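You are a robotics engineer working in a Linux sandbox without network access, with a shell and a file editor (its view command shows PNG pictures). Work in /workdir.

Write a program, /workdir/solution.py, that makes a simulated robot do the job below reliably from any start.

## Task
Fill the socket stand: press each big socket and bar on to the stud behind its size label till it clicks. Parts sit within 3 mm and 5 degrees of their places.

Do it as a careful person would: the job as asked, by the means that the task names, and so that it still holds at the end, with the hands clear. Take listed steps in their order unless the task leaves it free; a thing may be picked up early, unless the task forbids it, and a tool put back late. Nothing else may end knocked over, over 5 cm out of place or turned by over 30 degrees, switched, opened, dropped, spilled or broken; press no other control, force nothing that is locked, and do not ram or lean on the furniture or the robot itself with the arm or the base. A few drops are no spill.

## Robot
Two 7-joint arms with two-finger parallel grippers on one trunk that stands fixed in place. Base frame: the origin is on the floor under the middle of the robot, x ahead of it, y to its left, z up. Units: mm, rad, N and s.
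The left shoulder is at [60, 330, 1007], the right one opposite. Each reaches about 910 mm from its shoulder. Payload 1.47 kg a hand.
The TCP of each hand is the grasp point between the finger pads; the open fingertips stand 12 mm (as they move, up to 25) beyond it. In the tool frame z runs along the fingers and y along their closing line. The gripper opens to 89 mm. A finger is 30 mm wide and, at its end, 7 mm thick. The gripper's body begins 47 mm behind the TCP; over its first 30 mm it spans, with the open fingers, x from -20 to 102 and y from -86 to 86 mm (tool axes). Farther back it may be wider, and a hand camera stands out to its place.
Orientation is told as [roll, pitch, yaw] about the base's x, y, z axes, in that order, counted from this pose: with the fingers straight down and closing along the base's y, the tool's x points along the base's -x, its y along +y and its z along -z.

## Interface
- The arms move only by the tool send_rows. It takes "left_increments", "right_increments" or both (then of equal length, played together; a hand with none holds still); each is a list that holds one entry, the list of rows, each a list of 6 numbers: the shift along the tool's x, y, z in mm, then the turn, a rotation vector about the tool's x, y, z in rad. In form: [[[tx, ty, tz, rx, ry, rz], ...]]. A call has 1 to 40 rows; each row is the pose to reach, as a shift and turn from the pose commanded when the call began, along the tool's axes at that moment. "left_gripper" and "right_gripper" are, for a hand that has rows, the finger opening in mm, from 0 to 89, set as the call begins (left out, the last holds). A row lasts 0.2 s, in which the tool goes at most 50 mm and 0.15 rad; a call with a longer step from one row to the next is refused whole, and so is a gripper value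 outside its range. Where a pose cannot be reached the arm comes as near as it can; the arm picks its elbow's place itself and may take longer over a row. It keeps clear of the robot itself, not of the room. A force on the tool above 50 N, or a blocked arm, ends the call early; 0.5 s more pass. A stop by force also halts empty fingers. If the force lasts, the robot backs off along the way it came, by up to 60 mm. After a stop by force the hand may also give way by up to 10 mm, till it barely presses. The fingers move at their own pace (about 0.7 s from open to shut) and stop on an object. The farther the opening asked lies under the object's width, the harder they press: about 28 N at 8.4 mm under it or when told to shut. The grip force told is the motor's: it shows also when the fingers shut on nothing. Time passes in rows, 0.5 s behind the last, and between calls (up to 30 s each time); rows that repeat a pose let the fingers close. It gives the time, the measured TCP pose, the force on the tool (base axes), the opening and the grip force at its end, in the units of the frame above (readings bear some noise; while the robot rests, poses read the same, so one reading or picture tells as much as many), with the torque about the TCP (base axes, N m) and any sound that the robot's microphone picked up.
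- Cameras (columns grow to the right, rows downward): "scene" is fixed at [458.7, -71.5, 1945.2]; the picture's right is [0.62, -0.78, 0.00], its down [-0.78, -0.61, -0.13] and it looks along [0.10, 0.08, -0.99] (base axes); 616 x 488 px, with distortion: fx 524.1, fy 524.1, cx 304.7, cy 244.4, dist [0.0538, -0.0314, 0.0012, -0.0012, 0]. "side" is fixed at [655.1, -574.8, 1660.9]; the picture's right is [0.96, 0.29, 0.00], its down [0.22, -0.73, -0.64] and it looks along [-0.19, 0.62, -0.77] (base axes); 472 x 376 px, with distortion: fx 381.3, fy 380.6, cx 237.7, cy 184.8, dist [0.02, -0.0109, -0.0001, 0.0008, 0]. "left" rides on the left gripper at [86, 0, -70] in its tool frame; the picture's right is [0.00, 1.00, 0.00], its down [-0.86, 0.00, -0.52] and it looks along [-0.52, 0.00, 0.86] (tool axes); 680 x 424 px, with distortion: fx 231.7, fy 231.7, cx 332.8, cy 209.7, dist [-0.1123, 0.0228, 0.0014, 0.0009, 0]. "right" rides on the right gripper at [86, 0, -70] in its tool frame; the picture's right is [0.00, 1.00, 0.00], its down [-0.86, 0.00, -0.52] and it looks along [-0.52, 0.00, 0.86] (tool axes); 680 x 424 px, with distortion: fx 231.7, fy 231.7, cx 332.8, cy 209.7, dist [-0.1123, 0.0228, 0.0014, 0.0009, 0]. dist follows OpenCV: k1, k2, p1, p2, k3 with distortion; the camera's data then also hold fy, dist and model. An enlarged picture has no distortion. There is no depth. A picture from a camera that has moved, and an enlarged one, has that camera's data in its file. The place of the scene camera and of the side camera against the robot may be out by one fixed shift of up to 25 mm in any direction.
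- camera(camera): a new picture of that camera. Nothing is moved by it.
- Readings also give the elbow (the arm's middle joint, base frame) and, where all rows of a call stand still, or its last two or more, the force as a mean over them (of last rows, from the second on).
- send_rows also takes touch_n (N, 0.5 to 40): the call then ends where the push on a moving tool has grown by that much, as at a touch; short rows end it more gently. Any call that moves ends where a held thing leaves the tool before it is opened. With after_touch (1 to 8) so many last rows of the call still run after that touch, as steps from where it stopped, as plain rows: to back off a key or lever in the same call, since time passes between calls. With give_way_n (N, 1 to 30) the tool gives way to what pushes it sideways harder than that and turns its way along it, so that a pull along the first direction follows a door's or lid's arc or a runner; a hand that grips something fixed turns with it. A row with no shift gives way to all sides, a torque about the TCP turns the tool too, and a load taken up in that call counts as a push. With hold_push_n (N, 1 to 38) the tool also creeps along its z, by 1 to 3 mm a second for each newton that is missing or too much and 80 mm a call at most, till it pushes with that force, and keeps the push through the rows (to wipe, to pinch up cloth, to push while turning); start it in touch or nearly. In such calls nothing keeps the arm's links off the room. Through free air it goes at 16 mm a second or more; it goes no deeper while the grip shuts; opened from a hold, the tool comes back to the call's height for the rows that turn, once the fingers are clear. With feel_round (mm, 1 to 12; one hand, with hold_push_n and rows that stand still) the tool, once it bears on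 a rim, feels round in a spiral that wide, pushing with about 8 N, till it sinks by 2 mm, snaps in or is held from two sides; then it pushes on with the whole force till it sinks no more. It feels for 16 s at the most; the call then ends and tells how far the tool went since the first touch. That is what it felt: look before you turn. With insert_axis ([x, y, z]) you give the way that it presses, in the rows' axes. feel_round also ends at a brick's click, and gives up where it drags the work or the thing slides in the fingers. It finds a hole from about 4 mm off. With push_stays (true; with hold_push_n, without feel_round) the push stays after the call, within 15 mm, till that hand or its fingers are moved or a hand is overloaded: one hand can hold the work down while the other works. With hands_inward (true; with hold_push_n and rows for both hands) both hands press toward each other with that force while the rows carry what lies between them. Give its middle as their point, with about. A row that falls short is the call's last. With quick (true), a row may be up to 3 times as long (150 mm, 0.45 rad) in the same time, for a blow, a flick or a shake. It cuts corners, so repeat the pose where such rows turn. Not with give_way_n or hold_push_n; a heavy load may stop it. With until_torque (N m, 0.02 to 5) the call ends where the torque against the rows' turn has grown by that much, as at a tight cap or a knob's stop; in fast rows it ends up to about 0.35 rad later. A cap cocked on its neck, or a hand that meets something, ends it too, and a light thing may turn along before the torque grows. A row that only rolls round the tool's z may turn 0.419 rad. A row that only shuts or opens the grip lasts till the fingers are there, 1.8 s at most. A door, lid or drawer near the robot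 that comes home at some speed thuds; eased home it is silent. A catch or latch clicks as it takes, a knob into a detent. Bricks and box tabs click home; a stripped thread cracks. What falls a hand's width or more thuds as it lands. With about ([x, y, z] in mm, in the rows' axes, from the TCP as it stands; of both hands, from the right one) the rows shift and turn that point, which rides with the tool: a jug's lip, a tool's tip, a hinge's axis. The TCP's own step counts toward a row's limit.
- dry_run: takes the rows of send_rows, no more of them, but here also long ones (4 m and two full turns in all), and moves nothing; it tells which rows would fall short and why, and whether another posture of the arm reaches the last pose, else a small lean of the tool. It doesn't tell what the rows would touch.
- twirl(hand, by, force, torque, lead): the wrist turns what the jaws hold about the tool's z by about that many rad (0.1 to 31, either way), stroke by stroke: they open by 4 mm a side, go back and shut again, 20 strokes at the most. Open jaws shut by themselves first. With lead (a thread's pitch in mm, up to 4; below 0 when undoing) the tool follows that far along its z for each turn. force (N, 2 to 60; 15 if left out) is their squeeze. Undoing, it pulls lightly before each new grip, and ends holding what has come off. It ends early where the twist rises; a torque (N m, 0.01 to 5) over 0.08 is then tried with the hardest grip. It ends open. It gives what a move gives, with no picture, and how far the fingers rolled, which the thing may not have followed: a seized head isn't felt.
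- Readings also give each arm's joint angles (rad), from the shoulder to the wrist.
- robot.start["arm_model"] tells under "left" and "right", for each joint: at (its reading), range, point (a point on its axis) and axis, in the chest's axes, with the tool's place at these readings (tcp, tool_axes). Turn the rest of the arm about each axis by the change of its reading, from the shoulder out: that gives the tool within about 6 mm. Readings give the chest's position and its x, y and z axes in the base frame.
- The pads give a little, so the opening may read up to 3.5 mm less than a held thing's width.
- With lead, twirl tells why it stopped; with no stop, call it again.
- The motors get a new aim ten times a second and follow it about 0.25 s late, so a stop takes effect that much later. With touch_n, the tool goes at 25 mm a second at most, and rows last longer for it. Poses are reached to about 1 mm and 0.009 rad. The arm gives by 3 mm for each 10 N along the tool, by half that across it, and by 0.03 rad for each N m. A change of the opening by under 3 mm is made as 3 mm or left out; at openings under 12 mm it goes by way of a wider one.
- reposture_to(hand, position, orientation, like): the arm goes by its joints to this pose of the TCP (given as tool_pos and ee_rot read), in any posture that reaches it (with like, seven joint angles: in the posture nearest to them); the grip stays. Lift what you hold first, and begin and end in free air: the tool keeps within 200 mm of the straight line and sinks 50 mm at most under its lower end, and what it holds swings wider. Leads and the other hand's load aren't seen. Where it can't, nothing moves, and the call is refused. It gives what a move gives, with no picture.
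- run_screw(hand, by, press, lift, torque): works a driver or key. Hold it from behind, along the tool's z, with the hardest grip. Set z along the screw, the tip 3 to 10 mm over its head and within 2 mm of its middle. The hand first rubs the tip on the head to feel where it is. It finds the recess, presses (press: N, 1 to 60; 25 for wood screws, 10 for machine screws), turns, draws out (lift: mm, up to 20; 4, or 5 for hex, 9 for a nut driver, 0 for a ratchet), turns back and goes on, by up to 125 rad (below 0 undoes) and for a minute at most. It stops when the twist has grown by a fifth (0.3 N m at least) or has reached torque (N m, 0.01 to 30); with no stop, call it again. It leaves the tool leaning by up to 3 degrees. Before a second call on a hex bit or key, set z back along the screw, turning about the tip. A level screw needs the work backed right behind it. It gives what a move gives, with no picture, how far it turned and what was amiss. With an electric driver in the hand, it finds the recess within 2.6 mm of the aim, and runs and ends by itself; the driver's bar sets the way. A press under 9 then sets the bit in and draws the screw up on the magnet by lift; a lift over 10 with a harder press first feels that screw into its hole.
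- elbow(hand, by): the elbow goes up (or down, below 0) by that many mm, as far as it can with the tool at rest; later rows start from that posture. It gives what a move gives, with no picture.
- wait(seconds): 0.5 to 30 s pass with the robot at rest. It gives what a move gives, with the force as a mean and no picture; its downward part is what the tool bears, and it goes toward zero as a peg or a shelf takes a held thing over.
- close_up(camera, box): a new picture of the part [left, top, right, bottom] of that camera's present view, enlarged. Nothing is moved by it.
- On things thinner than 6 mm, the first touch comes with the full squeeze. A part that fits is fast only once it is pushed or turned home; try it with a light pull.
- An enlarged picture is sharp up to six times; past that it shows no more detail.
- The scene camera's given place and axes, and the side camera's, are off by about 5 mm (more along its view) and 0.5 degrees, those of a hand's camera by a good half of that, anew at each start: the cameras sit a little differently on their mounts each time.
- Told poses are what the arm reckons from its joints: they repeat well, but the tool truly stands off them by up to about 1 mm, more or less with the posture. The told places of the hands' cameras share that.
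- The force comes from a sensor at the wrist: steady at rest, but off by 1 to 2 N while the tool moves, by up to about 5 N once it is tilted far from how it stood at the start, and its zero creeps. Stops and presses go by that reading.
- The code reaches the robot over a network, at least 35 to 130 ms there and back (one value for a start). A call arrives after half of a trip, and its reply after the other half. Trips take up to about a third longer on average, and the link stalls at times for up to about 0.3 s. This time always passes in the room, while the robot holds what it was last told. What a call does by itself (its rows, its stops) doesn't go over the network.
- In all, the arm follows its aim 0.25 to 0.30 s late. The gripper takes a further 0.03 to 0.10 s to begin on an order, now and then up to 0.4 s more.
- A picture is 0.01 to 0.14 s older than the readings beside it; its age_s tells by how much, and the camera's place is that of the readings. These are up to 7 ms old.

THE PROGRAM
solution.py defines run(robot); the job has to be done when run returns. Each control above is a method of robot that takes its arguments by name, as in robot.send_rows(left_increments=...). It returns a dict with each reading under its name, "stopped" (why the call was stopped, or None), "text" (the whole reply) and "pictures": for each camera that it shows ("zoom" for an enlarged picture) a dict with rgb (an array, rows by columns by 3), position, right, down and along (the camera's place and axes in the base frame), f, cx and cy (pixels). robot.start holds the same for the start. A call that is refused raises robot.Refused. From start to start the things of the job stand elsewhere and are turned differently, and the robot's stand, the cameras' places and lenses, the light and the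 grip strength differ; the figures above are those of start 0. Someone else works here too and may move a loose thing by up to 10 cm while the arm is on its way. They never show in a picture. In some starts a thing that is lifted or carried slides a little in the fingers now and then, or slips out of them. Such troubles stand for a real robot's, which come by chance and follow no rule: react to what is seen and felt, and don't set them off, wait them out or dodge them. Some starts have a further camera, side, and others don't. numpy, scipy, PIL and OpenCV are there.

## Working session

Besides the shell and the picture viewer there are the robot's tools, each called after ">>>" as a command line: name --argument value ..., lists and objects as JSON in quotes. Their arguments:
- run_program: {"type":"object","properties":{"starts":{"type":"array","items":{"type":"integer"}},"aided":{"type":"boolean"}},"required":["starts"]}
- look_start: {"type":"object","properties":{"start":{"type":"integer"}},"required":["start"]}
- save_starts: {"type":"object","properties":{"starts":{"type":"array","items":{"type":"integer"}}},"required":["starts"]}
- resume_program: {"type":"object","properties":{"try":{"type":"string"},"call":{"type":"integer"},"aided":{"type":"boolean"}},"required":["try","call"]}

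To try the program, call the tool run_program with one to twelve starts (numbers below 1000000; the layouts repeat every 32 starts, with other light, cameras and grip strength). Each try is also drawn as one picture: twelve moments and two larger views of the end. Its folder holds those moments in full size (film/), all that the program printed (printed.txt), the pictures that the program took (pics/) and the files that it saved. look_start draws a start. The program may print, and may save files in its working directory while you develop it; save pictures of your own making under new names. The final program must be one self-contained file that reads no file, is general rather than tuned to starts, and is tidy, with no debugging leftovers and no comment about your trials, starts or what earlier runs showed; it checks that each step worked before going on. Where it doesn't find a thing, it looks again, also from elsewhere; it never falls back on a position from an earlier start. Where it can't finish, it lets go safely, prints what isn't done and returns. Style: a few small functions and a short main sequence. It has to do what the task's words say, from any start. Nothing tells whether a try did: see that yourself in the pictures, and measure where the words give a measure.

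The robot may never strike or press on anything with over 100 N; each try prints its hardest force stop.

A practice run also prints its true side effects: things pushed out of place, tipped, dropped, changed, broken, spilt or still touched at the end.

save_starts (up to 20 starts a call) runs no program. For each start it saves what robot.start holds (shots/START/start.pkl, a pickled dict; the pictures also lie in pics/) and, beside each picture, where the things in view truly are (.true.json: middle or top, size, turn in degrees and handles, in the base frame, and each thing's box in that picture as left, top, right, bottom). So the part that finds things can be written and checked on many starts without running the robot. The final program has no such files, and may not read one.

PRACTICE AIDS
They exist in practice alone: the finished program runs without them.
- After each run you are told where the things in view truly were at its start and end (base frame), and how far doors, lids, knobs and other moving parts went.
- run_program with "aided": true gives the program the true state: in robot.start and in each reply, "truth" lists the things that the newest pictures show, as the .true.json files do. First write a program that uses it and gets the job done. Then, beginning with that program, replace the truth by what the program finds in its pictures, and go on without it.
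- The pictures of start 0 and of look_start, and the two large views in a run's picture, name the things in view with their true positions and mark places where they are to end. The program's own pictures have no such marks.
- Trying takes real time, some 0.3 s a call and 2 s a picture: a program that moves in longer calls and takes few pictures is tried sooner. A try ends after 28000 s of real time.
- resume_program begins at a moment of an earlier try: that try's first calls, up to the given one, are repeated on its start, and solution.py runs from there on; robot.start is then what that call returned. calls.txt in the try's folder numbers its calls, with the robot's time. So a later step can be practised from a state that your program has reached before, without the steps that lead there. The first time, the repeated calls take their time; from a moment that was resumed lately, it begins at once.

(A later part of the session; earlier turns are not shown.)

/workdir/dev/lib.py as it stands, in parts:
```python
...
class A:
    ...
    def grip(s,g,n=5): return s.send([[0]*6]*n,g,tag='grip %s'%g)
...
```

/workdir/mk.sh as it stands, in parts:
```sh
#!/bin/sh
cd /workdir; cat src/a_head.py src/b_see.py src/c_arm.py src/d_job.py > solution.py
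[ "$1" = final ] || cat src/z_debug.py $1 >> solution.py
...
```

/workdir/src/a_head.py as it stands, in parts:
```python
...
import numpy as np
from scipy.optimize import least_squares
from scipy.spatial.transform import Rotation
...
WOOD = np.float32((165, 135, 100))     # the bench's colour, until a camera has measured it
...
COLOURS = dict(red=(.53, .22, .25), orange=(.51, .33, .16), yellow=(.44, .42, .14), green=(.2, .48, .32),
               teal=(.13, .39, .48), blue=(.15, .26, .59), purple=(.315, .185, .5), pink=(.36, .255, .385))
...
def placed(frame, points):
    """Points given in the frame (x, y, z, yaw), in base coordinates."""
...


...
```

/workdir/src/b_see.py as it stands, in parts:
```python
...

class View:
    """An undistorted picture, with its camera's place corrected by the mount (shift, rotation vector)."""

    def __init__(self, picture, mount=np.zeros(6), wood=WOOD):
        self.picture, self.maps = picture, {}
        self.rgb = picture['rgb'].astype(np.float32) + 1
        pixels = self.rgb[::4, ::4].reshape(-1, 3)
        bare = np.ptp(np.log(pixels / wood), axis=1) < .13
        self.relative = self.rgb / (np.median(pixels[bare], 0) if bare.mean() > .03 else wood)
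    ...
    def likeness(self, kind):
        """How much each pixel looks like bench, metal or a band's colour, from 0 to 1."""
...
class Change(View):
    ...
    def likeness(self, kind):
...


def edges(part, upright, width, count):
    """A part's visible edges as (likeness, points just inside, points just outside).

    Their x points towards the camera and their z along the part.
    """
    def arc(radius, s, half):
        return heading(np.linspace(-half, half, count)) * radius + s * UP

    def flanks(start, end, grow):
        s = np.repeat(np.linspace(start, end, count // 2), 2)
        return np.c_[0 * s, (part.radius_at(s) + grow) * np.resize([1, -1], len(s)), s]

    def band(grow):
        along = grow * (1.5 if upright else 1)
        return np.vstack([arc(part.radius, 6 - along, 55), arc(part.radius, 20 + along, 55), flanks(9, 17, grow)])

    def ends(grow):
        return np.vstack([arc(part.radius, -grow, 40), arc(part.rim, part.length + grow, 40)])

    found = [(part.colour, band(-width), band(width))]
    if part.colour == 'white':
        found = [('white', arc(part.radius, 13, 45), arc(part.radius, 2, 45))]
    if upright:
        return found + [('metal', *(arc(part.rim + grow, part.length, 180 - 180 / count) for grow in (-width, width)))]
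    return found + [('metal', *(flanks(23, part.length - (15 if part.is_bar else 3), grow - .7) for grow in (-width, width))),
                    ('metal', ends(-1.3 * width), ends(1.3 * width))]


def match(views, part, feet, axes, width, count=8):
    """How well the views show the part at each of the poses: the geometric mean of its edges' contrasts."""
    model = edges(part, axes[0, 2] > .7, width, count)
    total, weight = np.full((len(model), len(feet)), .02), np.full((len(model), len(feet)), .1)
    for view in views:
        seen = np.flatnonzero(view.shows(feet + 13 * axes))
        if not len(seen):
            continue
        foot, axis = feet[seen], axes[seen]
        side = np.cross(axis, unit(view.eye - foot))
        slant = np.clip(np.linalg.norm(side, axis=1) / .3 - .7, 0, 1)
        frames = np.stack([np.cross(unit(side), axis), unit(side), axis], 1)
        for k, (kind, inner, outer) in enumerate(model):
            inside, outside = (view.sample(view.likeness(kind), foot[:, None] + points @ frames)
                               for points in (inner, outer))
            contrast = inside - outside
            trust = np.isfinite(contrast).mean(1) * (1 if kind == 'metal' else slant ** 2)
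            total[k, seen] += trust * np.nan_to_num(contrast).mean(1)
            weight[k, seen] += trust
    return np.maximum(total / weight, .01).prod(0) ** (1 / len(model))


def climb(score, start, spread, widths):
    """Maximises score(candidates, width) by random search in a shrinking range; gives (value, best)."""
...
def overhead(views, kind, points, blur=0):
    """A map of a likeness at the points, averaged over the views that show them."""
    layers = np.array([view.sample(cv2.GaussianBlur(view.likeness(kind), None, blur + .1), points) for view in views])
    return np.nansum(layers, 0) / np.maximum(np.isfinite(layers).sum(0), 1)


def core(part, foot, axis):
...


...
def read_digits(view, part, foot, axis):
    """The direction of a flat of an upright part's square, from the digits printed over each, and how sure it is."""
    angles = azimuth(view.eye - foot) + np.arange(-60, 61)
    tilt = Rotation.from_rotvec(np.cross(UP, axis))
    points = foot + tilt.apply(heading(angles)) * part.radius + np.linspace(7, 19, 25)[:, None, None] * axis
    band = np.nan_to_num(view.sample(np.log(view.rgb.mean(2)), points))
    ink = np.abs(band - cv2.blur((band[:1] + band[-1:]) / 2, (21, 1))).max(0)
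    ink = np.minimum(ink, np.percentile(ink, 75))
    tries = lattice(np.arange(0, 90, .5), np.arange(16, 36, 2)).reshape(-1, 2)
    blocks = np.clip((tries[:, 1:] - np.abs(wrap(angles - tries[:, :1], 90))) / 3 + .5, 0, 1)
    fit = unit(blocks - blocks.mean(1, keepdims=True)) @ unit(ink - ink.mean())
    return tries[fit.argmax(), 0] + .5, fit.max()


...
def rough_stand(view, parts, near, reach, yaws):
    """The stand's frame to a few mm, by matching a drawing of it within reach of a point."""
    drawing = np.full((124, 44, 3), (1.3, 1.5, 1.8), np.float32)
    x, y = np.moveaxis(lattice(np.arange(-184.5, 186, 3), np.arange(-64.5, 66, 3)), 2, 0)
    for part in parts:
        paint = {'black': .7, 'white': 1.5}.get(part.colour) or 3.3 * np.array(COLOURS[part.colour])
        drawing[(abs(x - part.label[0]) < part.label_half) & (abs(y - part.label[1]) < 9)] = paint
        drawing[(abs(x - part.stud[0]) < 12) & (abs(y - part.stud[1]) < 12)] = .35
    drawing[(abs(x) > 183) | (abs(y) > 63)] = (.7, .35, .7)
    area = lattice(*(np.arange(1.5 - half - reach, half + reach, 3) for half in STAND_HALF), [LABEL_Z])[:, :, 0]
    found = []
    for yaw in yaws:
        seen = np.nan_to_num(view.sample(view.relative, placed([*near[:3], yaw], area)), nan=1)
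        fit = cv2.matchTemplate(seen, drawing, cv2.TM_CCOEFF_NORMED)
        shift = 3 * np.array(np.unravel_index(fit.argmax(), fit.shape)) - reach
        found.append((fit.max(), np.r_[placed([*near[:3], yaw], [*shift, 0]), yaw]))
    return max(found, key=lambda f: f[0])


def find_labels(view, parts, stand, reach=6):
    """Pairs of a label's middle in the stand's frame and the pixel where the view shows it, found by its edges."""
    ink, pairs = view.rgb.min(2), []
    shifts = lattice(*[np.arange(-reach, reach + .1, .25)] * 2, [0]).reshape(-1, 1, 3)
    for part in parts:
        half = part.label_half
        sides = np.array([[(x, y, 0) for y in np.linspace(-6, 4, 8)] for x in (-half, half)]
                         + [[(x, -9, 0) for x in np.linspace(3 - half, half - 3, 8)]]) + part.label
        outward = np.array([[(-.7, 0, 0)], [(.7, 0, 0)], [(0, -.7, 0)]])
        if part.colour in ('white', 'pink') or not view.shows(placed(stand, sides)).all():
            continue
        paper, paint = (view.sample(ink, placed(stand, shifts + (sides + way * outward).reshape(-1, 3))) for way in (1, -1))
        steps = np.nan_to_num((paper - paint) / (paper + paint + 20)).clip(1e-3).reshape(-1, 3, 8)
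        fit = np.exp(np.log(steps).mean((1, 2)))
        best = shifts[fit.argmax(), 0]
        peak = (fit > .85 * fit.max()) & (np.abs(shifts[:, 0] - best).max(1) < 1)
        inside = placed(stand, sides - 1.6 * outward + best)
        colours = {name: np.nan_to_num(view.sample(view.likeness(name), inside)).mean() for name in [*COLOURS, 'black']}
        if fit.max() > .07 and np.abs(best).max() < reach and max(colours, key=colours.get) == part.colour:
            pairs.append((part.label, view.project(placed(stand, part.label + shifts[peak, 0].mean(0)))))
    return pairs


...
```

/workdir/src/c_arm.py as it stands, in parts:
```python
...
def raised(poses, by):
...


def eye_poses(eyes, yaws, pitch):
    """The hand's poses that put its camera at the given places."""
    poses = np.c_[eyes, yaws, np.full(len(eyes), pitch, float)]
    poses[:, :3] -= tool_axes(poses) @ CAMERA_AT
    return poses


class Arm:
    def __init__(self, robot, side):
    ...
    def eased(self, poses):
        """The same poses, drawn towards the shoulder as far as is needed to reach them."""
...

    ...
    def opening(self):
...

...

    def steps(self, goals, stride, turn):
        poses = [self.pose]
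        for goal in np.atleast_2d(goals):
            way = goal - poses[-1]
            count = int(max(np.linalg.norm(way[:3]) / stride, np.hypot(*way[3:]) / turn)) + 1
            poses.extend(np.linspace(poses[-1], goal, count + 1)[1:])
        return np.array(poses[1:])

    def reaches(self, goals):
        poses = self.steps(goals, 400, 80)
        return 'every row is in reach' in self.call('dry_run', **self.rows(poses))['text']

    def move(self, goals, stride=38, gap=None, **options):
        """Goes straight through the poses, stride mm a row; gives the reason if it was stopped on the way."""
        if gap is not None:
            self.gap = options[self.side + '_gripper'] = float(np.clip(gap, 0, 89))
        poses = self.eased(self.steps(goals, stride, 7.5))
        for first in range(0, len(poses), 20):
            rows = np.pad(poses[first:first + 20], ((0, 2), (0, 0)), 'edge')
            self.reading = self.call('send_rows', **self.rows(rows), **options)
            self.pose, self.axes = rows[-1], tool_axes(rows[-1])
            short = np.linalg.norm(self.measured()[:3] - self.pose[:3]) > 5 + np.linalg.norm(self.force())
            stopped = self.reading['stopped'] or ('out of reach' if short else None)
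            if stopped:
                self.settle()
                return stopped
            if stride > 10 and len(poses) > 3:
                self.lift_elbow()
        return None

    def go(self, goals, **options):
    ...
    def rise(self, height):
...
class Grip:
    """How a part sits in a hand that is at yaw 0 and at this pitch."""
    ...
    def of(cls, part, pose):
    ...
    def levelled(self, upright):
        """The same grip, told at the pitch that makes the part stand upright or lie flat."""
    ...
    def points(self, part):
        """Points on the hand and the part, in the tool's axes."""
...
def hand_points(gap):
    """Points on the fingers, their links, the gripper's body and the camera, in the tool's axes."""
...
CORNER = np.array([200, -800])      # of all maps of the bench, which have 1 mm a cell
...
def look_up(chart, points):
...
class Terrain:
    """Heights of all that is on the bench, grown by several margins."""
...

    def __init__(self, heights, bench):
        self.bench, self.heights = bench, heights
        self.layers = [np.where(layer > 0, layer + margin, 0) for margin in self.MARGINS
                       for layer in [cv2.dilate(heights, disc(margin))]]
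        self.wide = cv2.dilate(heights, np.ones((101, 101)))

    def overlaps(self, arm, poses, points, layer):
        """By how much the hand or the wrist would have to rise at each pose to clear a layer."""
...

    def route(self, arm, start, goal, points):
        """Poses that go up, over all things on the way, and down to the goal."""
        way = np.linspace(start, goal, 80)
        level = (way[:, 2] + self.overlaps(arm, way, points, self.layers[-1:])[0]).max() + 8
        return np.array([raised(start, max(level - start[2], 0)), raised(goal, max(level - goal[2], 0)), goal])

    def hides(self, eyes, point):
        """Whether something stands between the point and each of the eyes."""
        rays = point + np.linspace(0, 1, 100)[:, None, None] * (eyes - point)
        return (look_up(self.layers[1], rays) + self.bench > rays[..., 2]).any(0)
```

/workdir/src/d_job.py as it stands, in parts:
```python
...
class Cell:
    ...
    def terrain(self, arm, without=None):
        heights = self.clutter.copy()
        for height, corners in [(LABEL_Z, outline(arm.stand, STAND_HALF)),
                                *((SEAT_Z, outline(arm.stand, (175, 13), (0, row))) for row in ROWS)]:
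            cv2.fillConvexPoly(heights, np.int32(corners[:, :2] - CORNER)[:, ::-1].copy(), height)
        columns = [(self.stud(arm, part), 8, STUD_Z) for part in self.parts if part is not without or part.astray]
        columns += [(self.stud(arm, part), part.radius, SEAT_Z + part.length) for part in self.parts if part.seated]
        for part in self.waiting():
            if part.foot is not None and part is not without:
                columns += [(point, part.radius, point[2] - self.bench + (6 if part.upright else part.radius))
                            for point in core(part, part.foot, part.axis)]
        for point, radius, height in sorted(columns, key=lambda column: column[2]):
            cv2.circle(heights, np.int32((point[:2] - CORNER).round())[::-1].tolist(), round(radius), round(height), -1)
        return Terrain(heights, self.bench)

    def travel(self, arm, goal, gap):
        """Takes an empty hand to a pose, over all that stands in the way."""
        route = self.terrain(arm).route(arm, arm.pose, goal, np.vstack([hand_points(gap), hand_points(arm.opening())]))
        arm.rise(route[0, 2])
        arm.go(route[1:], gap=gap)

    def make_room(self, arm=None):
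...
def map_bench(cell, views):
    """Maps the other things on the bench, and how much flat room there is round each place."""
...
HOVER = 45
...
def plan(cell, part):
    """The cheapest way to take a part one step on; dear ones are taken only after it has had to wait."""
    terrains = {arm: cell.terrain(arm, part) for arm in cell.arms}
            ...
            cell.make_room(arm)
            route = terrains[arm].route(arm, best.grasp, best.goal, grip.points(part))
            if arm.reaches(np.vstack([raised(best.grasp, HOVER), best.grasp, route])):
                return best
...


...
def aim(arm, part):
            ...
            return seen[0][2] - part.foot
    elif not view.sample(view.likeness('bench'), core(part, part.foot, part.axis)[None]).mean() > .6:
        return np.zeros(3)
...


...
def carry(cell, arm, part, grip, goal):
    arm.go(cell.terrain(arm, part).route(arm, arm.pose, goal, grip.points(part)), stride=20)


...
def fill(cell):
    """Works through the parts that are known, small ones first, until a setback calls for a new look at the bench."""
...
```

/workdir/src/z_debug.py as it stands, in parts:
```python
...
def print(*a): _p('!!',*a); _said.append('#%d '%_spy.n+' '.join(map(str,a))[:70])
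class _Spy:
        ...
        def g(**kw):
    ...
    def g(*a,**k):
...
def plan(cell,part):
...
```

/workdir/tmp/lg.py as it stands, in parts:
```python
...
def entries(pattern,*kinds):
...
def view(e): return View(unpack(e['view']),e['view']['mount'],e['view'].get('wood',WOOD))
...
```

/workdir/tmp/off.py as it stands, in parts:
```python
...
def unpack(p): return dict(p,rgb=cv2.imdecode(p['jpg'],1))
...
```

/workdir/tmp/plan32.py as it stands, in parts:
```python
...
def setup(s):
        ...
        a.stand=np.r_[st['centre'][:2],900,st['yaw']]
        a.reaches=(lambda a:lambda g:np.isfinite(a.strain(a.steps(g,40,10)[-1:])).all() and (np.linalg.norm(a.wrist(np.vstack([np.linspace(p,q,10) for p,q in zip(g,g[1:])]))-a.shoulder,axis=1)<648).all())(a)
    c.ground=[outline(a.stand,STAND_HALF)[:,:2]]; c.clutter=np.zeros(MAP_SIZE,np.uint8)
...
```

```bash
cd /workdir; cp -r src src_v018; python3 - <<'EOF'
import re
p='src/c_arm.py'; s=open(p).read()
s=s.replace('''    def steps(self, goals, stride, turn):
        poses = [self.pose]
        for goal in np.atleast_2d(goals):
            way = goal - poses[-1]
            count = int(max(np.linalg.norm(way[:3]) / stride, np.hypot(*way[3:]) / turn)) + 1
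            poses.extend(np.linspace(poses[-1], goal, count + 1)[1:])
        return np.array(poses[1:])

    def reaches(self, goals):
        poses = self.steps(goals, 400, 80)
''','''    def reaches(self, goals):
        poses = steps(np.vstack([self.pose, goals]), 400, 80)[1:]
''')
s=s.replace("poses = self.eased(self.steps(goals, stride, 7.5))","poses = self.eased(steps(np.vstack([self.pose, goals]), stride, 7.5)[1:])")
s=s.replace('''def eye_poses(''','''def steps(corners, stride, turn):
    """Poses from corner to corner, at most that far apart."""
    poses = [corners[0]]
    for goal in corners[1:]:
        way = goal - poses[-1]
        count = int(max(np.linalg.norm(way[:3]) / stride, np.hypot(*way[3:]) / turn)) + 1
        poses.extend(np.linspace(poses[-1], goal, count + 1)[1:])
    return np.array(poses)


def eye_poses(''')
s=s.replace('''    def __init__(self, heights, bench):
        self.bench, self.heights = bench, heights
''','''    def __init__(self, heights, room, bench):
        self.heights, self.room, self.bench = heights, room, bench
''')
old=s[s.index("    def route(self, arm, start, goal, points):"):s.index("    def hides(")]
s=s.replace(old,'''    def levels(self, arm, poses, points):
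        """How high the TCP has to be at each pose to pass well over what is below."""
        layer = np.maximum(self.layers[-1], np.where(self.room < 20, 35, 7))
        return poses[:, 2] + self.overlaps(arm, poses, points, [layer])[0] + 8

    def low_route(self, arm, start, goal, points):
        """Poses that carry a part low over open bench, where a fall would do little harm, and rise where they must."""
        def corners(vias):
            ways = np.tile([start, (start + goal) / 2, goal, goal], (len(vias), 1, 1))
            ways[:, 1:3, :2] = vias.reshape(-1, 2, 2)
            return ways

        def score(vias, _):
            ways = corners(vias)
            poses = np.linspace(ways[:, :-1], ways[:, 1:], 16)
            harm = 1 + look_up(self.layers[-1], poses) / 4 + (np.maximum(70 - look_up(self.room, poses), 0) / 25) ** 2
            strain = np.minimum(arm.strain(raised(poses[::5], 40).reshape(-1, 5)), 100).reshape(4, -1, 3).max((0, 2))
            return -(harm.mean(0) * np.linalg.norm(np.diff(ways[..., :2], axis=1), axis=2)).sum(1) - 30 * strain

        _, vias = climb(score, np.linspace(start[:2], goal[:2], 4)[1:3].ravel(), np.full(4, 120), range(8))
        way = steps(corners(vias[None])[0], 19, 7)
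        way[:, 2] = maximum_filter1d(self.levels(arm, way, points), 5)
        return np.vstack([way, goal])

''')
open(p,'w').write(s)
p='src/a_head.py'; s=open(p).read()
s=s.replace("from scipy.optimize","from scipy.ndimage import maximum_filter1d\nfrom scipy.optimize")
open(p,'w').write(s)
p='src/d_job.py'; s=open(p).read()
s=s.replace("return Terrain(heights, self.bench)","return Terrain(heights, self.room, self.bench)")
s=s.replace('''        route = self.terrain(arm).route(arm, arm.pose, goal, np.vstack([hand_points(gap), hand_points(arm.opening())]))
        arm.rise(route[0, 2])
        arm.go(route[1:], gap=gap)
''','''        points = np.vstack([hand_points(gap), hand_points(arm.opening())])
        level = self.terrain(arm).levels(arm, np.linspace(arm.pose, goal, 80), points).max()
        arm.rise(level)
        arm.go([raised(goal, max(level - goal[2], 0)), goal], gap=gap)
''')
s=s.replace('''            route = terrains[arm].route(arm, best.grasp, best.goal, grip.points(part))
            if arm.reaches(np.vstack([raised(best.grasp, HOVER), best.grasp, route])):''','''            route = terrains[arm].low_route(arm, best.grasp, best.goal, grip.points(part))
            if arm.reaches(np.vstack([raised(best.grasp, HOVER), best.grasp, route[:-2:3], route[-2:]])):''')
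s=s.replace("cell.terrain(arm, part).route(arm, arm.pose","cell.terrain(arm, part).low_route(arm, arm.pose")
open(p,'w').write(s)
EOF
cat tmp/off.py; ./mk.sh
```

```text
import sys,pickle,time,types
sys.path.insert(0,'.')
exec(''.join(open('src/%s.py'%n).read() for n in ('a_head','b_see','c_arm','d_job')))
np.set_printoptions(precision=1,suppress=True,linewidth=200)
NAMES=['short ten','short twelve','short thirteen','short fourteen','short fifteen','short seventeen','short nineteen','short twenty-two','deep thirteen','deep seventeen','deep nineteen','deep twenty-one','deep twenty-four','short half-inch bar','long half-inch bar']
def unpack(p): return dict(p,rgb=cv2.imdecode(p['jpg'],1))
def mkcell():
    r=types.SimpleNamespace(start=pickle.load(open('shots/0/start.pkl','rb'))); c=Cell(r); c.make_room=lambda a=None:None
    for a in c.arms: a.reaches=lambda g:True; a.pose=a.rest.copy()
    return c
if __name__=='__main__':
  for s in map(int,sys.argv[1:]):
    d=pickle.load(open('runs/011_start%d/data.pkl'%s,'rb')); c=mkcell()
    for a in c.arms: a.stand=d['stand_'+a.side]-[0,0,12,0]
    [p.update(rgb=p['rgb'][:int(p['cy']+.15*p['f'])]) for p in d['survey']]; t0=time.time()
    survey(c,[View(p,d['mount_'+p['side']]) for p in d['survey']]); print('survey',time.time()-t0,[p.name for p in c.parts if p.foot is None])
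    t0=time.time(); h=c.terrain(c.arms[0]).heights; print('terrain',time.time()-t0); cv2.imwrite('tmp/a.png',np.dstack([np.clip(h*2.,0,255).astype(np.uint8)]*2+[c.bare*60+h])[::-1,::-1])
    for p,n in zip(c.parts,NAMES): p.yaw=d['truth'][n]['yaw']
    for _ in range(40):
        if not c.waiting(): break
        p=min(c.waiting(),key=lambda part:(part.setbacks,part.length//50,not part.upright)); t0=time.time()
        try: arm,g,grip,goal,on=plan(c,p,12+8*p.setbacks)
        except Blocked as e: print(e); p.setbacks+=1; continue
        print('%8s'%p.name,' ' if p.upright else 'L',arm.side,g,goal,on,'%.1fs'%(time.time()-t0))
        if on: p.seated=True
        else:
            turn=Rotation.from_euler('z',goal[3],degrees=True); p.foot,p.axis=goal[:3]+turn.apply(grip.foot),turn.apply(grip.axis); p.relays+=1; p.yaw=goal[3]+grip.turn
1358 solution.py
```

```bash
cd /workdir; sed -i 's/np.isfinite(a.strain(a.steps(g,40,10)\[-1:\])).all()/np.isfinite(a.strain(g[-1:])).all()/' tmp/plan32.py
cat > tmp/routes.py <<'EOF'
import sys; sys.path.insert(0,'tmp'); from plan32 import *
import off
ims=[]
for s in map(int,sys.argv[1:]):
    c=setup(s); rng=np.random.default_rng(s)
    im=np.dstack([np.clip(c.terrain(c.arms[0]).heights*2.+(c.room>0)*40,0,255).astype(np.uint8)]*3).copy()
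    def advance(c,p):
        w=plan(c,p); g,goal=w.grasp,w.goal; grip=Grip.of(p,g).levelled(w.step!='lay'); t0=time.time()
        r=c.terrain(w.arm,p).low_route(w.arm,g,raised(goal,30 if w.step=='seat' else 20),grip.points(p)); dt=time.time()-t0
        rows=steps(np.vstack([g,r]),20,7.5)
        print('%8s'%p.name,w.step,'rows',len(rows),'%.2fs'%dt,'strain %.1f'%w.arm.strain(rows).max(),(r[:,2]-g[2]).round().astype(int).tolist())
        for a,b in zip(r,r[1:]):
            h=a[2]-g[2]; cv2.line(im,np.int32(a[:2]-CORNER)[::-1].tolist(),np.int32(b[:2]-CORNER)[::-1].tolist(),(0,int(np.clip(255-3*h,0,255)),int(np.clip(3*h,0,255))),2)
        if w.step=='seat': p.seated=True
        else:
            turn=Rotation.from_euler('z',goal[3],degrees=True); was=p.upright; p.foot,p.axis=goal[:3]+turn.apply(grip.foot),turn.apply(grip.axis); p.relays=p.relays+1 if was==p.upright else 0; p.yaw=goal[3]+grip.turn+(0 if was else rng.uniform(0,90))
    off.advance=advance; off.fill(c); ims.append(im[100:650,300:1400][::-1,::-1])
cv2.imwrite('tmp/m.png',np.vstack(ims))
EOF
python3 tmp/routes.py 2 7
```

```text
      14 seat rows 26 0.06s strain 0.1 [22, 22, 22, 22, 22, 15, 15, 20, 20, 32, 41, 53, 53, 53, 53, 53, 53, 53, 53, 40, 50]
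      15 seat rows 26 0.06s strain 0.4 [15, 18, 18, 26, 32, 32, 32, 32, 32, 32, 32, 39, 40, 53, 53, 53, 53, 53, 53, 53, 53, 40, 50]
      17 seat rows 24 0.06s strain 0.8 [15, 39, 39, 39, 39, 39, 39, 39, 32, 39, 39, 53, 53, 53, 53, 53, 53, 53, 40, 50]
      19 seat rows 31 0.06s strain 0.1 [43, 43, 43, 43, 43, 43, 43, 43, 43, 43, 43, 43, 43, 43, 43, 43, 43, 43, 64, 78, 78, 78, 78, 78, 50]
      22 seat rows 35 0.06s strain 0.1 [28, 28, 28, 28, 32, 32, 32, 32, 43, 43, 43, 43, 43, 43, 43, 43, 43, 43, 43, 43, 43, 64, 78, 78, 78, 78, 78, 78, 50]
      10 stand rows 24 0.06s strain 7.2 [19, 21, 23, 24, 25, 26, 27, 27, 27, 27, 27, 27, 27, 28, 28, 28, 28, 28, 26, 26, 20, 18, 21]
      10 seat rows 20 0.06s strain 0.3 [15, 15, 15, 15, 15, 15, 15, 15, 15, 18, 18, 26, 32, 40, 40, 40, 40, 40, 50]
      12 lay rows 19 0.06s strain 0.5 [43, 43, 43, 43, 40, 40, 40, 40, 40, 30, 15, 15, 15, 15, 15, 20]
      12 stand rows 29 0.06s strain 0.5 [37, 37, 37, 37, 37, 35, 27, 26, 26, 26, 26, 26, 26, 26, 26, 26, 26, 25, 24, 23, 22, 21, 20, 18, 16, 16, 17]
      12 seat rows 17 0.06s strain 0.3 [15, 15, 18, 32, 64, 78, 78, 78, 78, 78, 78, 78, 50]
      13 stand rows 21 0.07s strain 0.4 [46, 46, 46, 46, 40, 40, 37, 37, 27, 27, 26, 25, 23, 21, 19, 16, 12, 17]
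      13 seat rows 35 0.06s strain 1.2 [15, 15, 15, 16, 19, 19, 19, 56, 56, 56, 56, 56, 15, 20, 20, 32, 41, 53, 53, 53, 53, 53, 53, 61, 61, 61, 50]
 13 deep seat rows 25 0.06s strain 0.1 [16, 16, 16, 16, 16, 16, 16, 16, 16, 16, 16, 16, 16, 16, 32, 32, 32, 40, 40, 40, 40, 40, 50]
 17 deep seat rows 35 0.06s strain 0.6 [16, 16, 32, 43, 43, 43, 43, 43, 43, 43, 43, 43, 43, 16, 16, 16, 32, 40, 40, 64, 118, 118, 118, 118, 118, 118, 50]
 19 deep seat rows 33 0.06s strain 0.9 [44, 44, 44, 16, 16, 16, 43, 43, 43, 43, 43, 118, 118, 118, 118, 118, 118, 118, 118, 118, 118, 50]
 21 deep seat rows 25 0.06s strain 1.4 [16, 16, 16, 16, 32, 32, 32, 32, 32, 32, 64, 64, 64, 64, 64, 64, 64, 64, 64, 40, 40, 50]
 24 deep seat rows 39 0.06s strain 0.9 [44, 44, 44, 44, 44, 44, 44, 44, 16, 16, 32, 55, 67, 67, 67, 67, 67, 67, 67, 67, 37, 37, 37, 32, 40, 40, 40, 40, 40, 50]
  bar 75 stand rows 20 0.06s strain 0.4 [49, 49, 49, 49, 42, 39, 40, 40, 40, 40, 40, 40, 40, 39, 37, 35, 37]
  bar 75 seat rows 20 0.06s strain 0.4 [15, 15, 15, 15, 15, 15, 15, 32, 32, 32, 32, 32, 32, 40, 40, 40, 40, 40, 50]
 bar 125 seat rows 19 0.06s strain 0.3 [44, 44, 44, 44, 16, 16, 16, 32, 40, 40, 40, 40, 40, 50]
      10 seat rows 18 0.06s strain 0.2 [15, 15, 15, 18, 18, 26, 32, 32, 32, 32, 32, 40, 40, 40, 40, 40, 50]
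      12 seat rows 22 0.06s strain 0.3 [44, 44, 44, 44, 44, 44, 44, 44, 64, 78, 78, 78, 78, 78, 78, 78, 50]
      13 seat rows 42 0.06s strain 1.5 [46, 58, 58, 58, 58, 58, 58, 56, 56, 56, 56, 56, 55, 32, 32, 32, 28, 25, 25, 15, 15, 20, 41, 53, 53, 53, 53, 53, 53, 53, 53, 40, 50]
      15 seat rows 21 0.06s strain 0.1 [43, 43, 43, 43, 40, 53, 53, 53, 53, 53, 53, 53, 53, 53, 53, 53, 50]
      17 seat rows 19 0.06s strain 0.1 [42, 42, 42, 42, 42, 42, 53, 53, 53, 53, 53, 53, 53, 53, 53, 50]
      19 seat rows 31 0.06s strain 0.1 [43, 43, 43, 53, 53, 64, 78, 78, 78, 78, 78, 78, 78, 78, 78, 78, 78, 78, 78, 78, 78, 78, 78, 78, 78, 50]
      22 seat rows 42 0.06s strain 0.2 [18, 18, 19, 96, 96, 96, 96, 96, 96, 96, 82, 39, 39, 39, 39, 39, 39, 39, 39, 39, 39, 39, 40, 53, 53, 53, 53, 53, 53, 53, 53, 40, 50]
      14 lay rows 23 0.06s strain 0.6 [21, 21, 21, 21, 15, 15, 15, 15, 15, 15, 15, 15, 15, 15, 15, 15, 15, 15, 15, 15, 20]
      14 stand rows 35 0.06s strain 0.7 [18, 19, 20, 22, 23, 24, 24, 25, 26, 26, 27, 27, 27, 27, 27, 27, 27, 27, 27, 27, 27, 27, 26, 26, 25, 24, 23, 22, 21, 20, 19, 17, 16, 21]
      14 seat rows 36 0.06s strain 2.0 [15, 15, 18, 32, 58, 58, 58, 58, 58, 58, 39, 39, 39, 39, 39, 26, 26, 18, 32, 53, 53, 53, 53, 53, 64, 64, 64, 50]
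 13 deep seat rows 35 0.06s strain 1.3 [70, 96, 96, 96, 96, 96, 96, 32, 21, 16, 16, 16, 16, 16, 16, 16, 16, 32, 32, 32, 40, 40, 40, 40, 50]
 19 deep seat rows 33 0.06s strain 0.1 [44, 44, 44, 44, 44, 44, 96, 96, 96, 96, 96, 96, 96, 43, 16, 32, 40, 54, 54, 54, 54, 54, 50]
 21 deep seat rows 23 0.06s strain 0.1 [32, 32, 32, 32, 32, 32, 32, 32, 32, 64, 64, 64, 64, 64, 40, 40, 40, 40, 50]
 24 deep seat rows 33 0.06s strain 0.2 [44, 44, 44, 44, 44, 44, 44, 44, 53, 64, 64, 64, 64, 64, 64, 64, 64, 64, 64, 64, 64, 64, 64, 64, 40, 40, 50]
 17 deep lay rows 17 0.06s strain 0.6 [31, 31, 31, 31, 31, 31, 15, 15, 15, 15, 15, 15, 15, 15, 20]
 17 deep stand rows 29 0.06s strain 0.6 [21, 23, 26, 28, 30, 32, 34, 36, 37, 38, 39, 40, 40, 40, 40, 40, 40, 40, 40, 40, 40, 39, 38, 37, 36, 34, 38]
 17 deep seat rows 20 0.07s strain 0.2 [15, 15, 15, 32, 32, 64, 64, 64, 64, 64, 64, 64, 40, 40, 40, 50]
  bar 75 lay rows 17 0.07s strain 0.1 [69, 69, 69, 69, 69, 16, 16, 16, 16, 16, 21]
  bar 75 stand rows 24 0.07s strain 0.3 [22, 58, 58, 58, 58, 58, 46, 37, 38, 38, 38, 38, 38, 38, 38, 37, 36, 35, 33, 31, 33]
  bar 75 seat rows 19 0.07s strain 0.6 [15, 15, 15, 33, 51, 51, 51, 51, 51, 45, 45, 40, 40, 40, 40, 50]
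 bar 125 seat rows 12 0.06s strain 0.0 [16, 16, 16, 16, 32, 40, 40, 40, 40, 40, 50]
```

View /workdir/tmp/m.png

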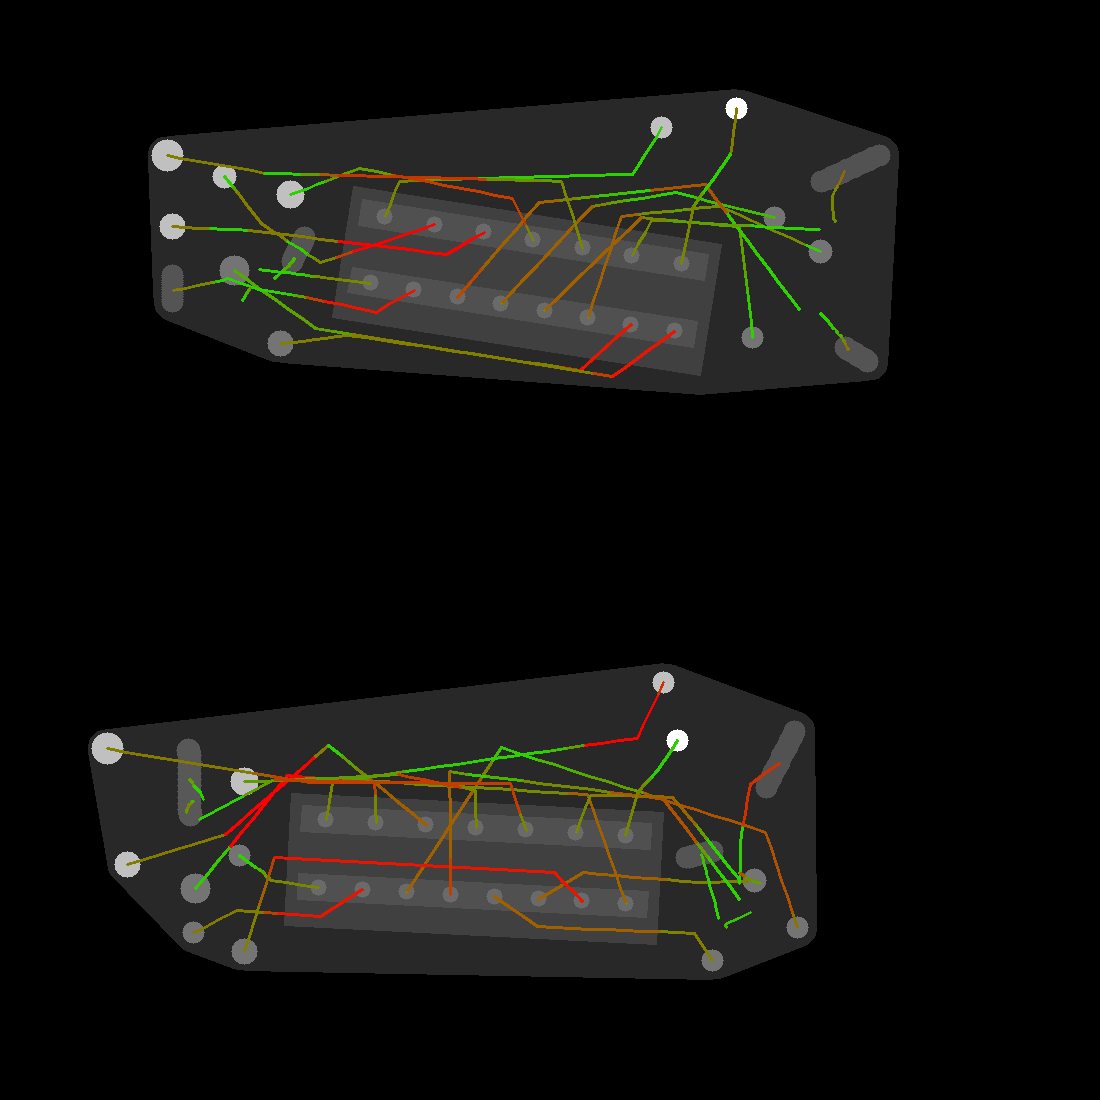

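```bash
cd /workdir; python3 - <<'EOF'
p='src/c_arm.py'; s=open(p).read()
s=s.replace('''            harm = 1 + look_up(self.layers[-1], poses) / 4 + (np.maximum(70 - look_up(self.room, poses), 0) / 25) ** 2
''','''            harm = (1 + look_up(self.layers[-1], poses) / 3 + look_up(self.wide, poses) / 20
                    + (np.maximum(70 - look_up(self.room, poses), 0) / 25) ** 2)
''')
open(p,'w').write(s)
s=open('tmp/routes.py').read()
s=s.replace("from plan32 import *","from plan32 import *; from lg import entries")
s=s.replace("c=setup(s); rng","""c=setup(s); e=next(entries('017_start%d'%s,'survey')); off.map_bench(c,[View(unpack(v),v['mount'],v.get('wood',WOOD)) for v in e['views']]); rng""")
s=s.replace("(c.room>0)*40","np.clip(c.room,0,70)*.6").replace("im[100:650,300:1400]","im[100:650,150:1550]").replace("        print('%8s'","        if 0: print('%8s'")
open('tmp/routes.py','w').write(s)
EOF
python3 tmp/routes.py 3 9 11
```

```text
(no output)
```

View /workdir/tmp/m.png

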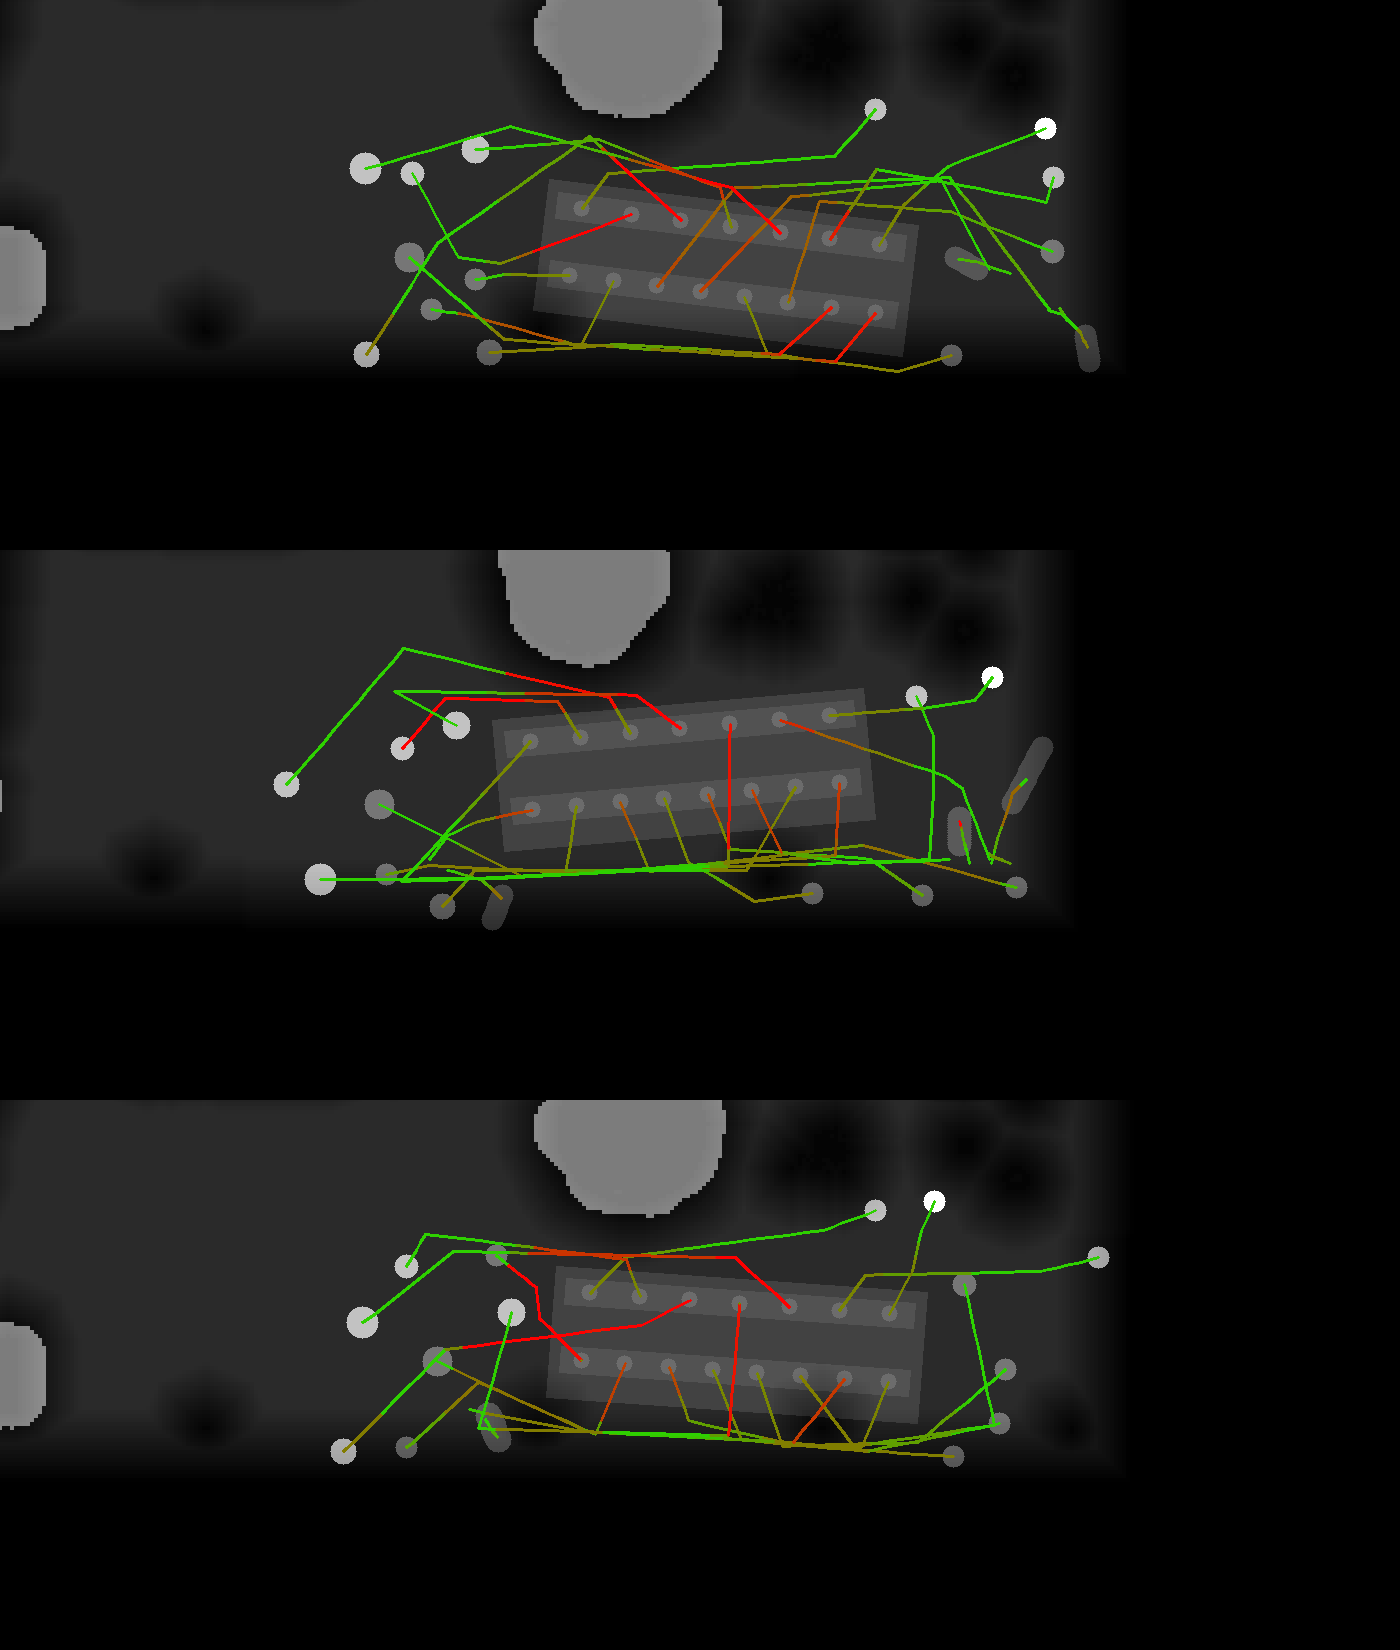

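```bash
cd /workdir; python3 - <<'EOF'
p='src/c_arm.py'; s=open(p).read()
s=s.replace("(np.maximum(70 - look_up(self.room, poses), 0) / 25) ** 2","(np.maximum(80 - look_up(self.room, poses), 0) / 22) ** 2")
open(p,'w').write(s)
p='src/b_see.py'; s=open(p).read()
a=s.index("class View:"); b=s.index("def edges(")
s=s[:a]+'''def likeness(relative, kind, f):
    """Maps of how much each pixel looks like bench, metal or a band's colour, from 0 to 1."""
    light = relative.mean(2)
    shares = relative / (3 * light[..., None])
    if kind == 'bench':
        return {kind: np.minimum(2 - np.linalg.norm(shares - 1 / 3, axis=2) / .025, 5 * light - 2)}
    if kind == 'metal':
        return {kind: (shares[..., 2] - shares[..., 0]) / .16}
    if kind == 'black':
        return {kind: (.65 - light) / .35}
    if kind == 'white':     # told by its black digits
        size = round(f / 75) | 1
        paper = cv2.morphologyEx(light, cv2.MORPH_CLOSE, np.ones((size, size)))
        plain = (paper > .5) & (np.abs(shares[..., 1] - .325) < .04) & (shares[..., 2] > .28)
        return {kind: 3 * cv2.GaussianBlur(np.maximum(.9 - light / paper, 0) * plain, None, size / 3.5)}
    greys = np.linspace((.333, .333, .333), (.257, .313, .43), 5)
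    near = {name: 1 - np.linalg.norm(shares - np.float32(colour), axis=2) / float(np.linalg.norm(greys - colour, axis=1).min())
            for name, colour in COLOURS.items()}
    nearest = np.max(list(near.values()), 0)
    return {name: np.minimum(1.15 * like, 1) * np.where(like < nearest, .3, 1) for name, like in near.items()}


class View:
    """An undistorted picture, with its camera's place corrected by the mount (shift, rotation vector)."""

    def __init__(self, picture, mount=np.zeros(6), wood=WOOD):
        self.picture, self.rgb, self.maps = picture, picture['rgb'], {}
        pixels = np.float32(self.rgb[::4, ::4]).reshape(-1, 3) + 1
        bare = np.ptp(np.log(pixels / wood), axis=1) < .13
        self.wood = np.median(pixels[bare], 0) if bare.mean() > .03 else wood
        self.remount(mount)

    def remount(self, mount):
        axes = np.array([self.picture[name] for name in ('right', 'down', 'along')])
        self.eye = self.picture['position'] + mount[:3] @ axes
        self.axes = Rotation.from_rotvec(mount[3:], degrees=True).as_matrix() @ axes
        return self

    def project(self, points):
        seen = (points - self.eye) @ self.axes.T
        return seen[..., :2] / np.maximum(seen[..., 2:], 1) * self.picture['f'] + (self.picture['cx'], self.picture['cy'])

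    def frames(self, pixels, margin=0):
        (height, width), x, y = self.rgb.shape[:2], pixels[..., 0], pixels[..., 1]
        return (x > margin) & (y > margin) & (x < width - 1 - margin) & (y < height - 1 - margin)

    def shows(self, points):
        return self.frames(self.project(points), 5)

    def sample(self, image, points):
        """The image's values at a two-dimensional array of points; NaN outside the picture."""
        pixels = np.float32(self.project(points))
        values = np.float32(cv2.remap(image, pixels, None, cv2.INTER_LINEAR))
        values[~self.frames(pixels)] = np.nan
        return values

    def like(self, kind, points, blur=0):
        """How much the points look like that kind of thing."""
        if kind not in self.maps:
            for name, like in likeness((np.float32(self.rgb) + 1) / self.wood, kind, self.picture['f']).items():
                self.maps[name] = np.uint8(255 * np.clip(like, 0, 1))
        return self.sample(cv2.GaussianBlur(self.maps[kind], None, blur) if blur else self.maps[kind], points) / 255


'''+s[b:]
s=s.replace("""inside, outside = (view.sample(view.likeness(kind), foot[:, None] + points @ frames)
                               for points in (inner, outer))""","""inside, outside = (view.like(kind, foot[:, None] + points @ frames) for points in (inner, outer))""")
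s=s.replace("view.sample(cv2.GaussianBlur(view.likeness(kind), None, blur + .1), points)","view.like(kind, points, blur)")
s=s.replace("np.nan_to_num(view.sample(np.log(view.rgb.mean(2)), points))","np.nan_to_num(np.log(view.sample(view.rgb, points).mean(2) + 1))")
s=s.replace("view.sample(view.relative, placed([*near[:3], yaw], area)), nan=1)","view.sample(view.rgb, placed([*near[:3], yaw], area)) / view.wood, nan=1)")
s=s.replace("ink, pairs = view.rgb.min(2), []","ink, pairs = np.float32(view.rgb.min(2)), []")
s=s.replace("(paper + paint + 20)","(paper + paint + 22)")
s=s.replace("view.sample(view.likeness(name), inside)","view.like(name, inside)")
open(p,'w').write(s)
p='src/d_job.py'; s=open(p).read()
s=s.replace("view.sample(view.likeness('bench'), core(part, part.foot, part.axis)[None])","view.like('bench', core(part, part.foot, part.axis)[None])")
open(p,'w').write(s)
EOF
grep -n "likeness\|relative" src/*.py; cat tmp/stray.py
```

```text
src/a_head.py:24:# Colour of a size band, as shares of red, green and blue relative to the bench's colour.
src/b_see.py:4:def likeness(relative, kind, f):
src/b_see.py:6:    light = relative.mean(2)
src/b_see.py:7:    shares = relative / (3 * light[..., None])
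src/b_see.py:63:            for name, like in likeness((np.float32(self.rgb) + 1) / self.wood, kind, self.picture['f']).items():
src/b_see.py:69:    """A part's visible edges as (likeness, points just inside, points just outside).
src/b_see.py:164:    """A map of a likeness at the points, averaged over the views that show them."""
import sys; sys.path.insert(0,'tmp'); from lg import *
import off
def V(p): return View(unpack(p),p['mount'],p.get('wood',WOOD))
def load(e,first):
    c=mkcell(); c.bench=e['bench']
    for a,st in zip(c.arms,e['stands']): a.stand=st
    for p,x in zip(c.parts,e['seated']):
        p.seated=x; p.foot,p.axis=(c.stud(c.arms[0],p) if x else None),UP
    c.first_views=first; return c,[V(p) for p in e['views'][:18]]
def draw(v,p,f,a,im,col):
    for s in (0,p.length): cv2.circle(im,tuple(np.int32(v.project(f+s*a))),3,col,-1 if s==0 else 1)
    cv2.line(im,tuple(np.int32(v.project(f))),tuple(np.int32(v.project(f+p.length*a))),col,1)
if __name__=='__main__':
  ims=[]
  for pat in sys.argv[1:]:
    pat,*ns=pat.split(':'); first={}
    for e in entries(pat,'survey'):
        if e['run'] not in first: first[e['run']]=[V(p) for p in e['views'][:18]]; continue
        if ns and str(e['n']) not in ns: continue
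        c,views=load(e,first[e['run']]); t0=time.time()
        off.find_on_bench(c,views); rec=[]; orig=off.assign
        def spy(cell,found,astray): rec.extend(found); orig(cell,found,astray)
        miss=c.missing(); off.assign=spy
        if miss: off.find_astray(c,views)
        off.assign=orig
        for p in c.waiting():
            t=e['truth'].get(p.name)
            if p not in miss:
                if t and np.linalg.norm(p.foot+p.axis*p.length/2-t['centre'])>5: print(e['run'],e['n'],p.name,'BENCH BAD',p.foot,t['centre'])
                continue
            mine=sorted([r for r in rec if r[1] is p],key=lambda r:-r[0])
            print(e['run'],e['n'],p.name,t and (t['centre'],t['tilt'],t['yaw']),'%.0fs'%(time.time()-t0),'GOT' if p.foot is not None else 'MISS',' | '.join('%.2f %s t%.0f h%.0f'%(s,(f+a*p.length/2-(t['centre'] if t else 0)).round(),np.degrees(np.arccos(a[2])),azimuth(a)) for s,_,f,a in mine[:3]),flush=True)
            if t:
                cen=np.array(t['centre'],float)
                for v in sorted(views,key=lambda v:np.linalg.norm(v.eye[:2]-cen[:2]))[:2]:
                    im=v.picture['rgb'][...,::-1].copy()
                    if mine: draw(v,p,*mine[0][2:],im,(0,0,255))
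                    x,y=np.int32(v.project(cen)); im=cv2.copyMakeBorder(im,400,400,400,400,0)[y+325:y+475,x+300:x+500].copy()
                    if im.size: cv2.putText(im,'%s %s'%(e['run'][4:].replace('start',''),p.name),(2,12),0,.4,(0,255,255),1); ims.append(im)
  if ims: montage(ims[:24],min(6,len(ims)),240,180)
```

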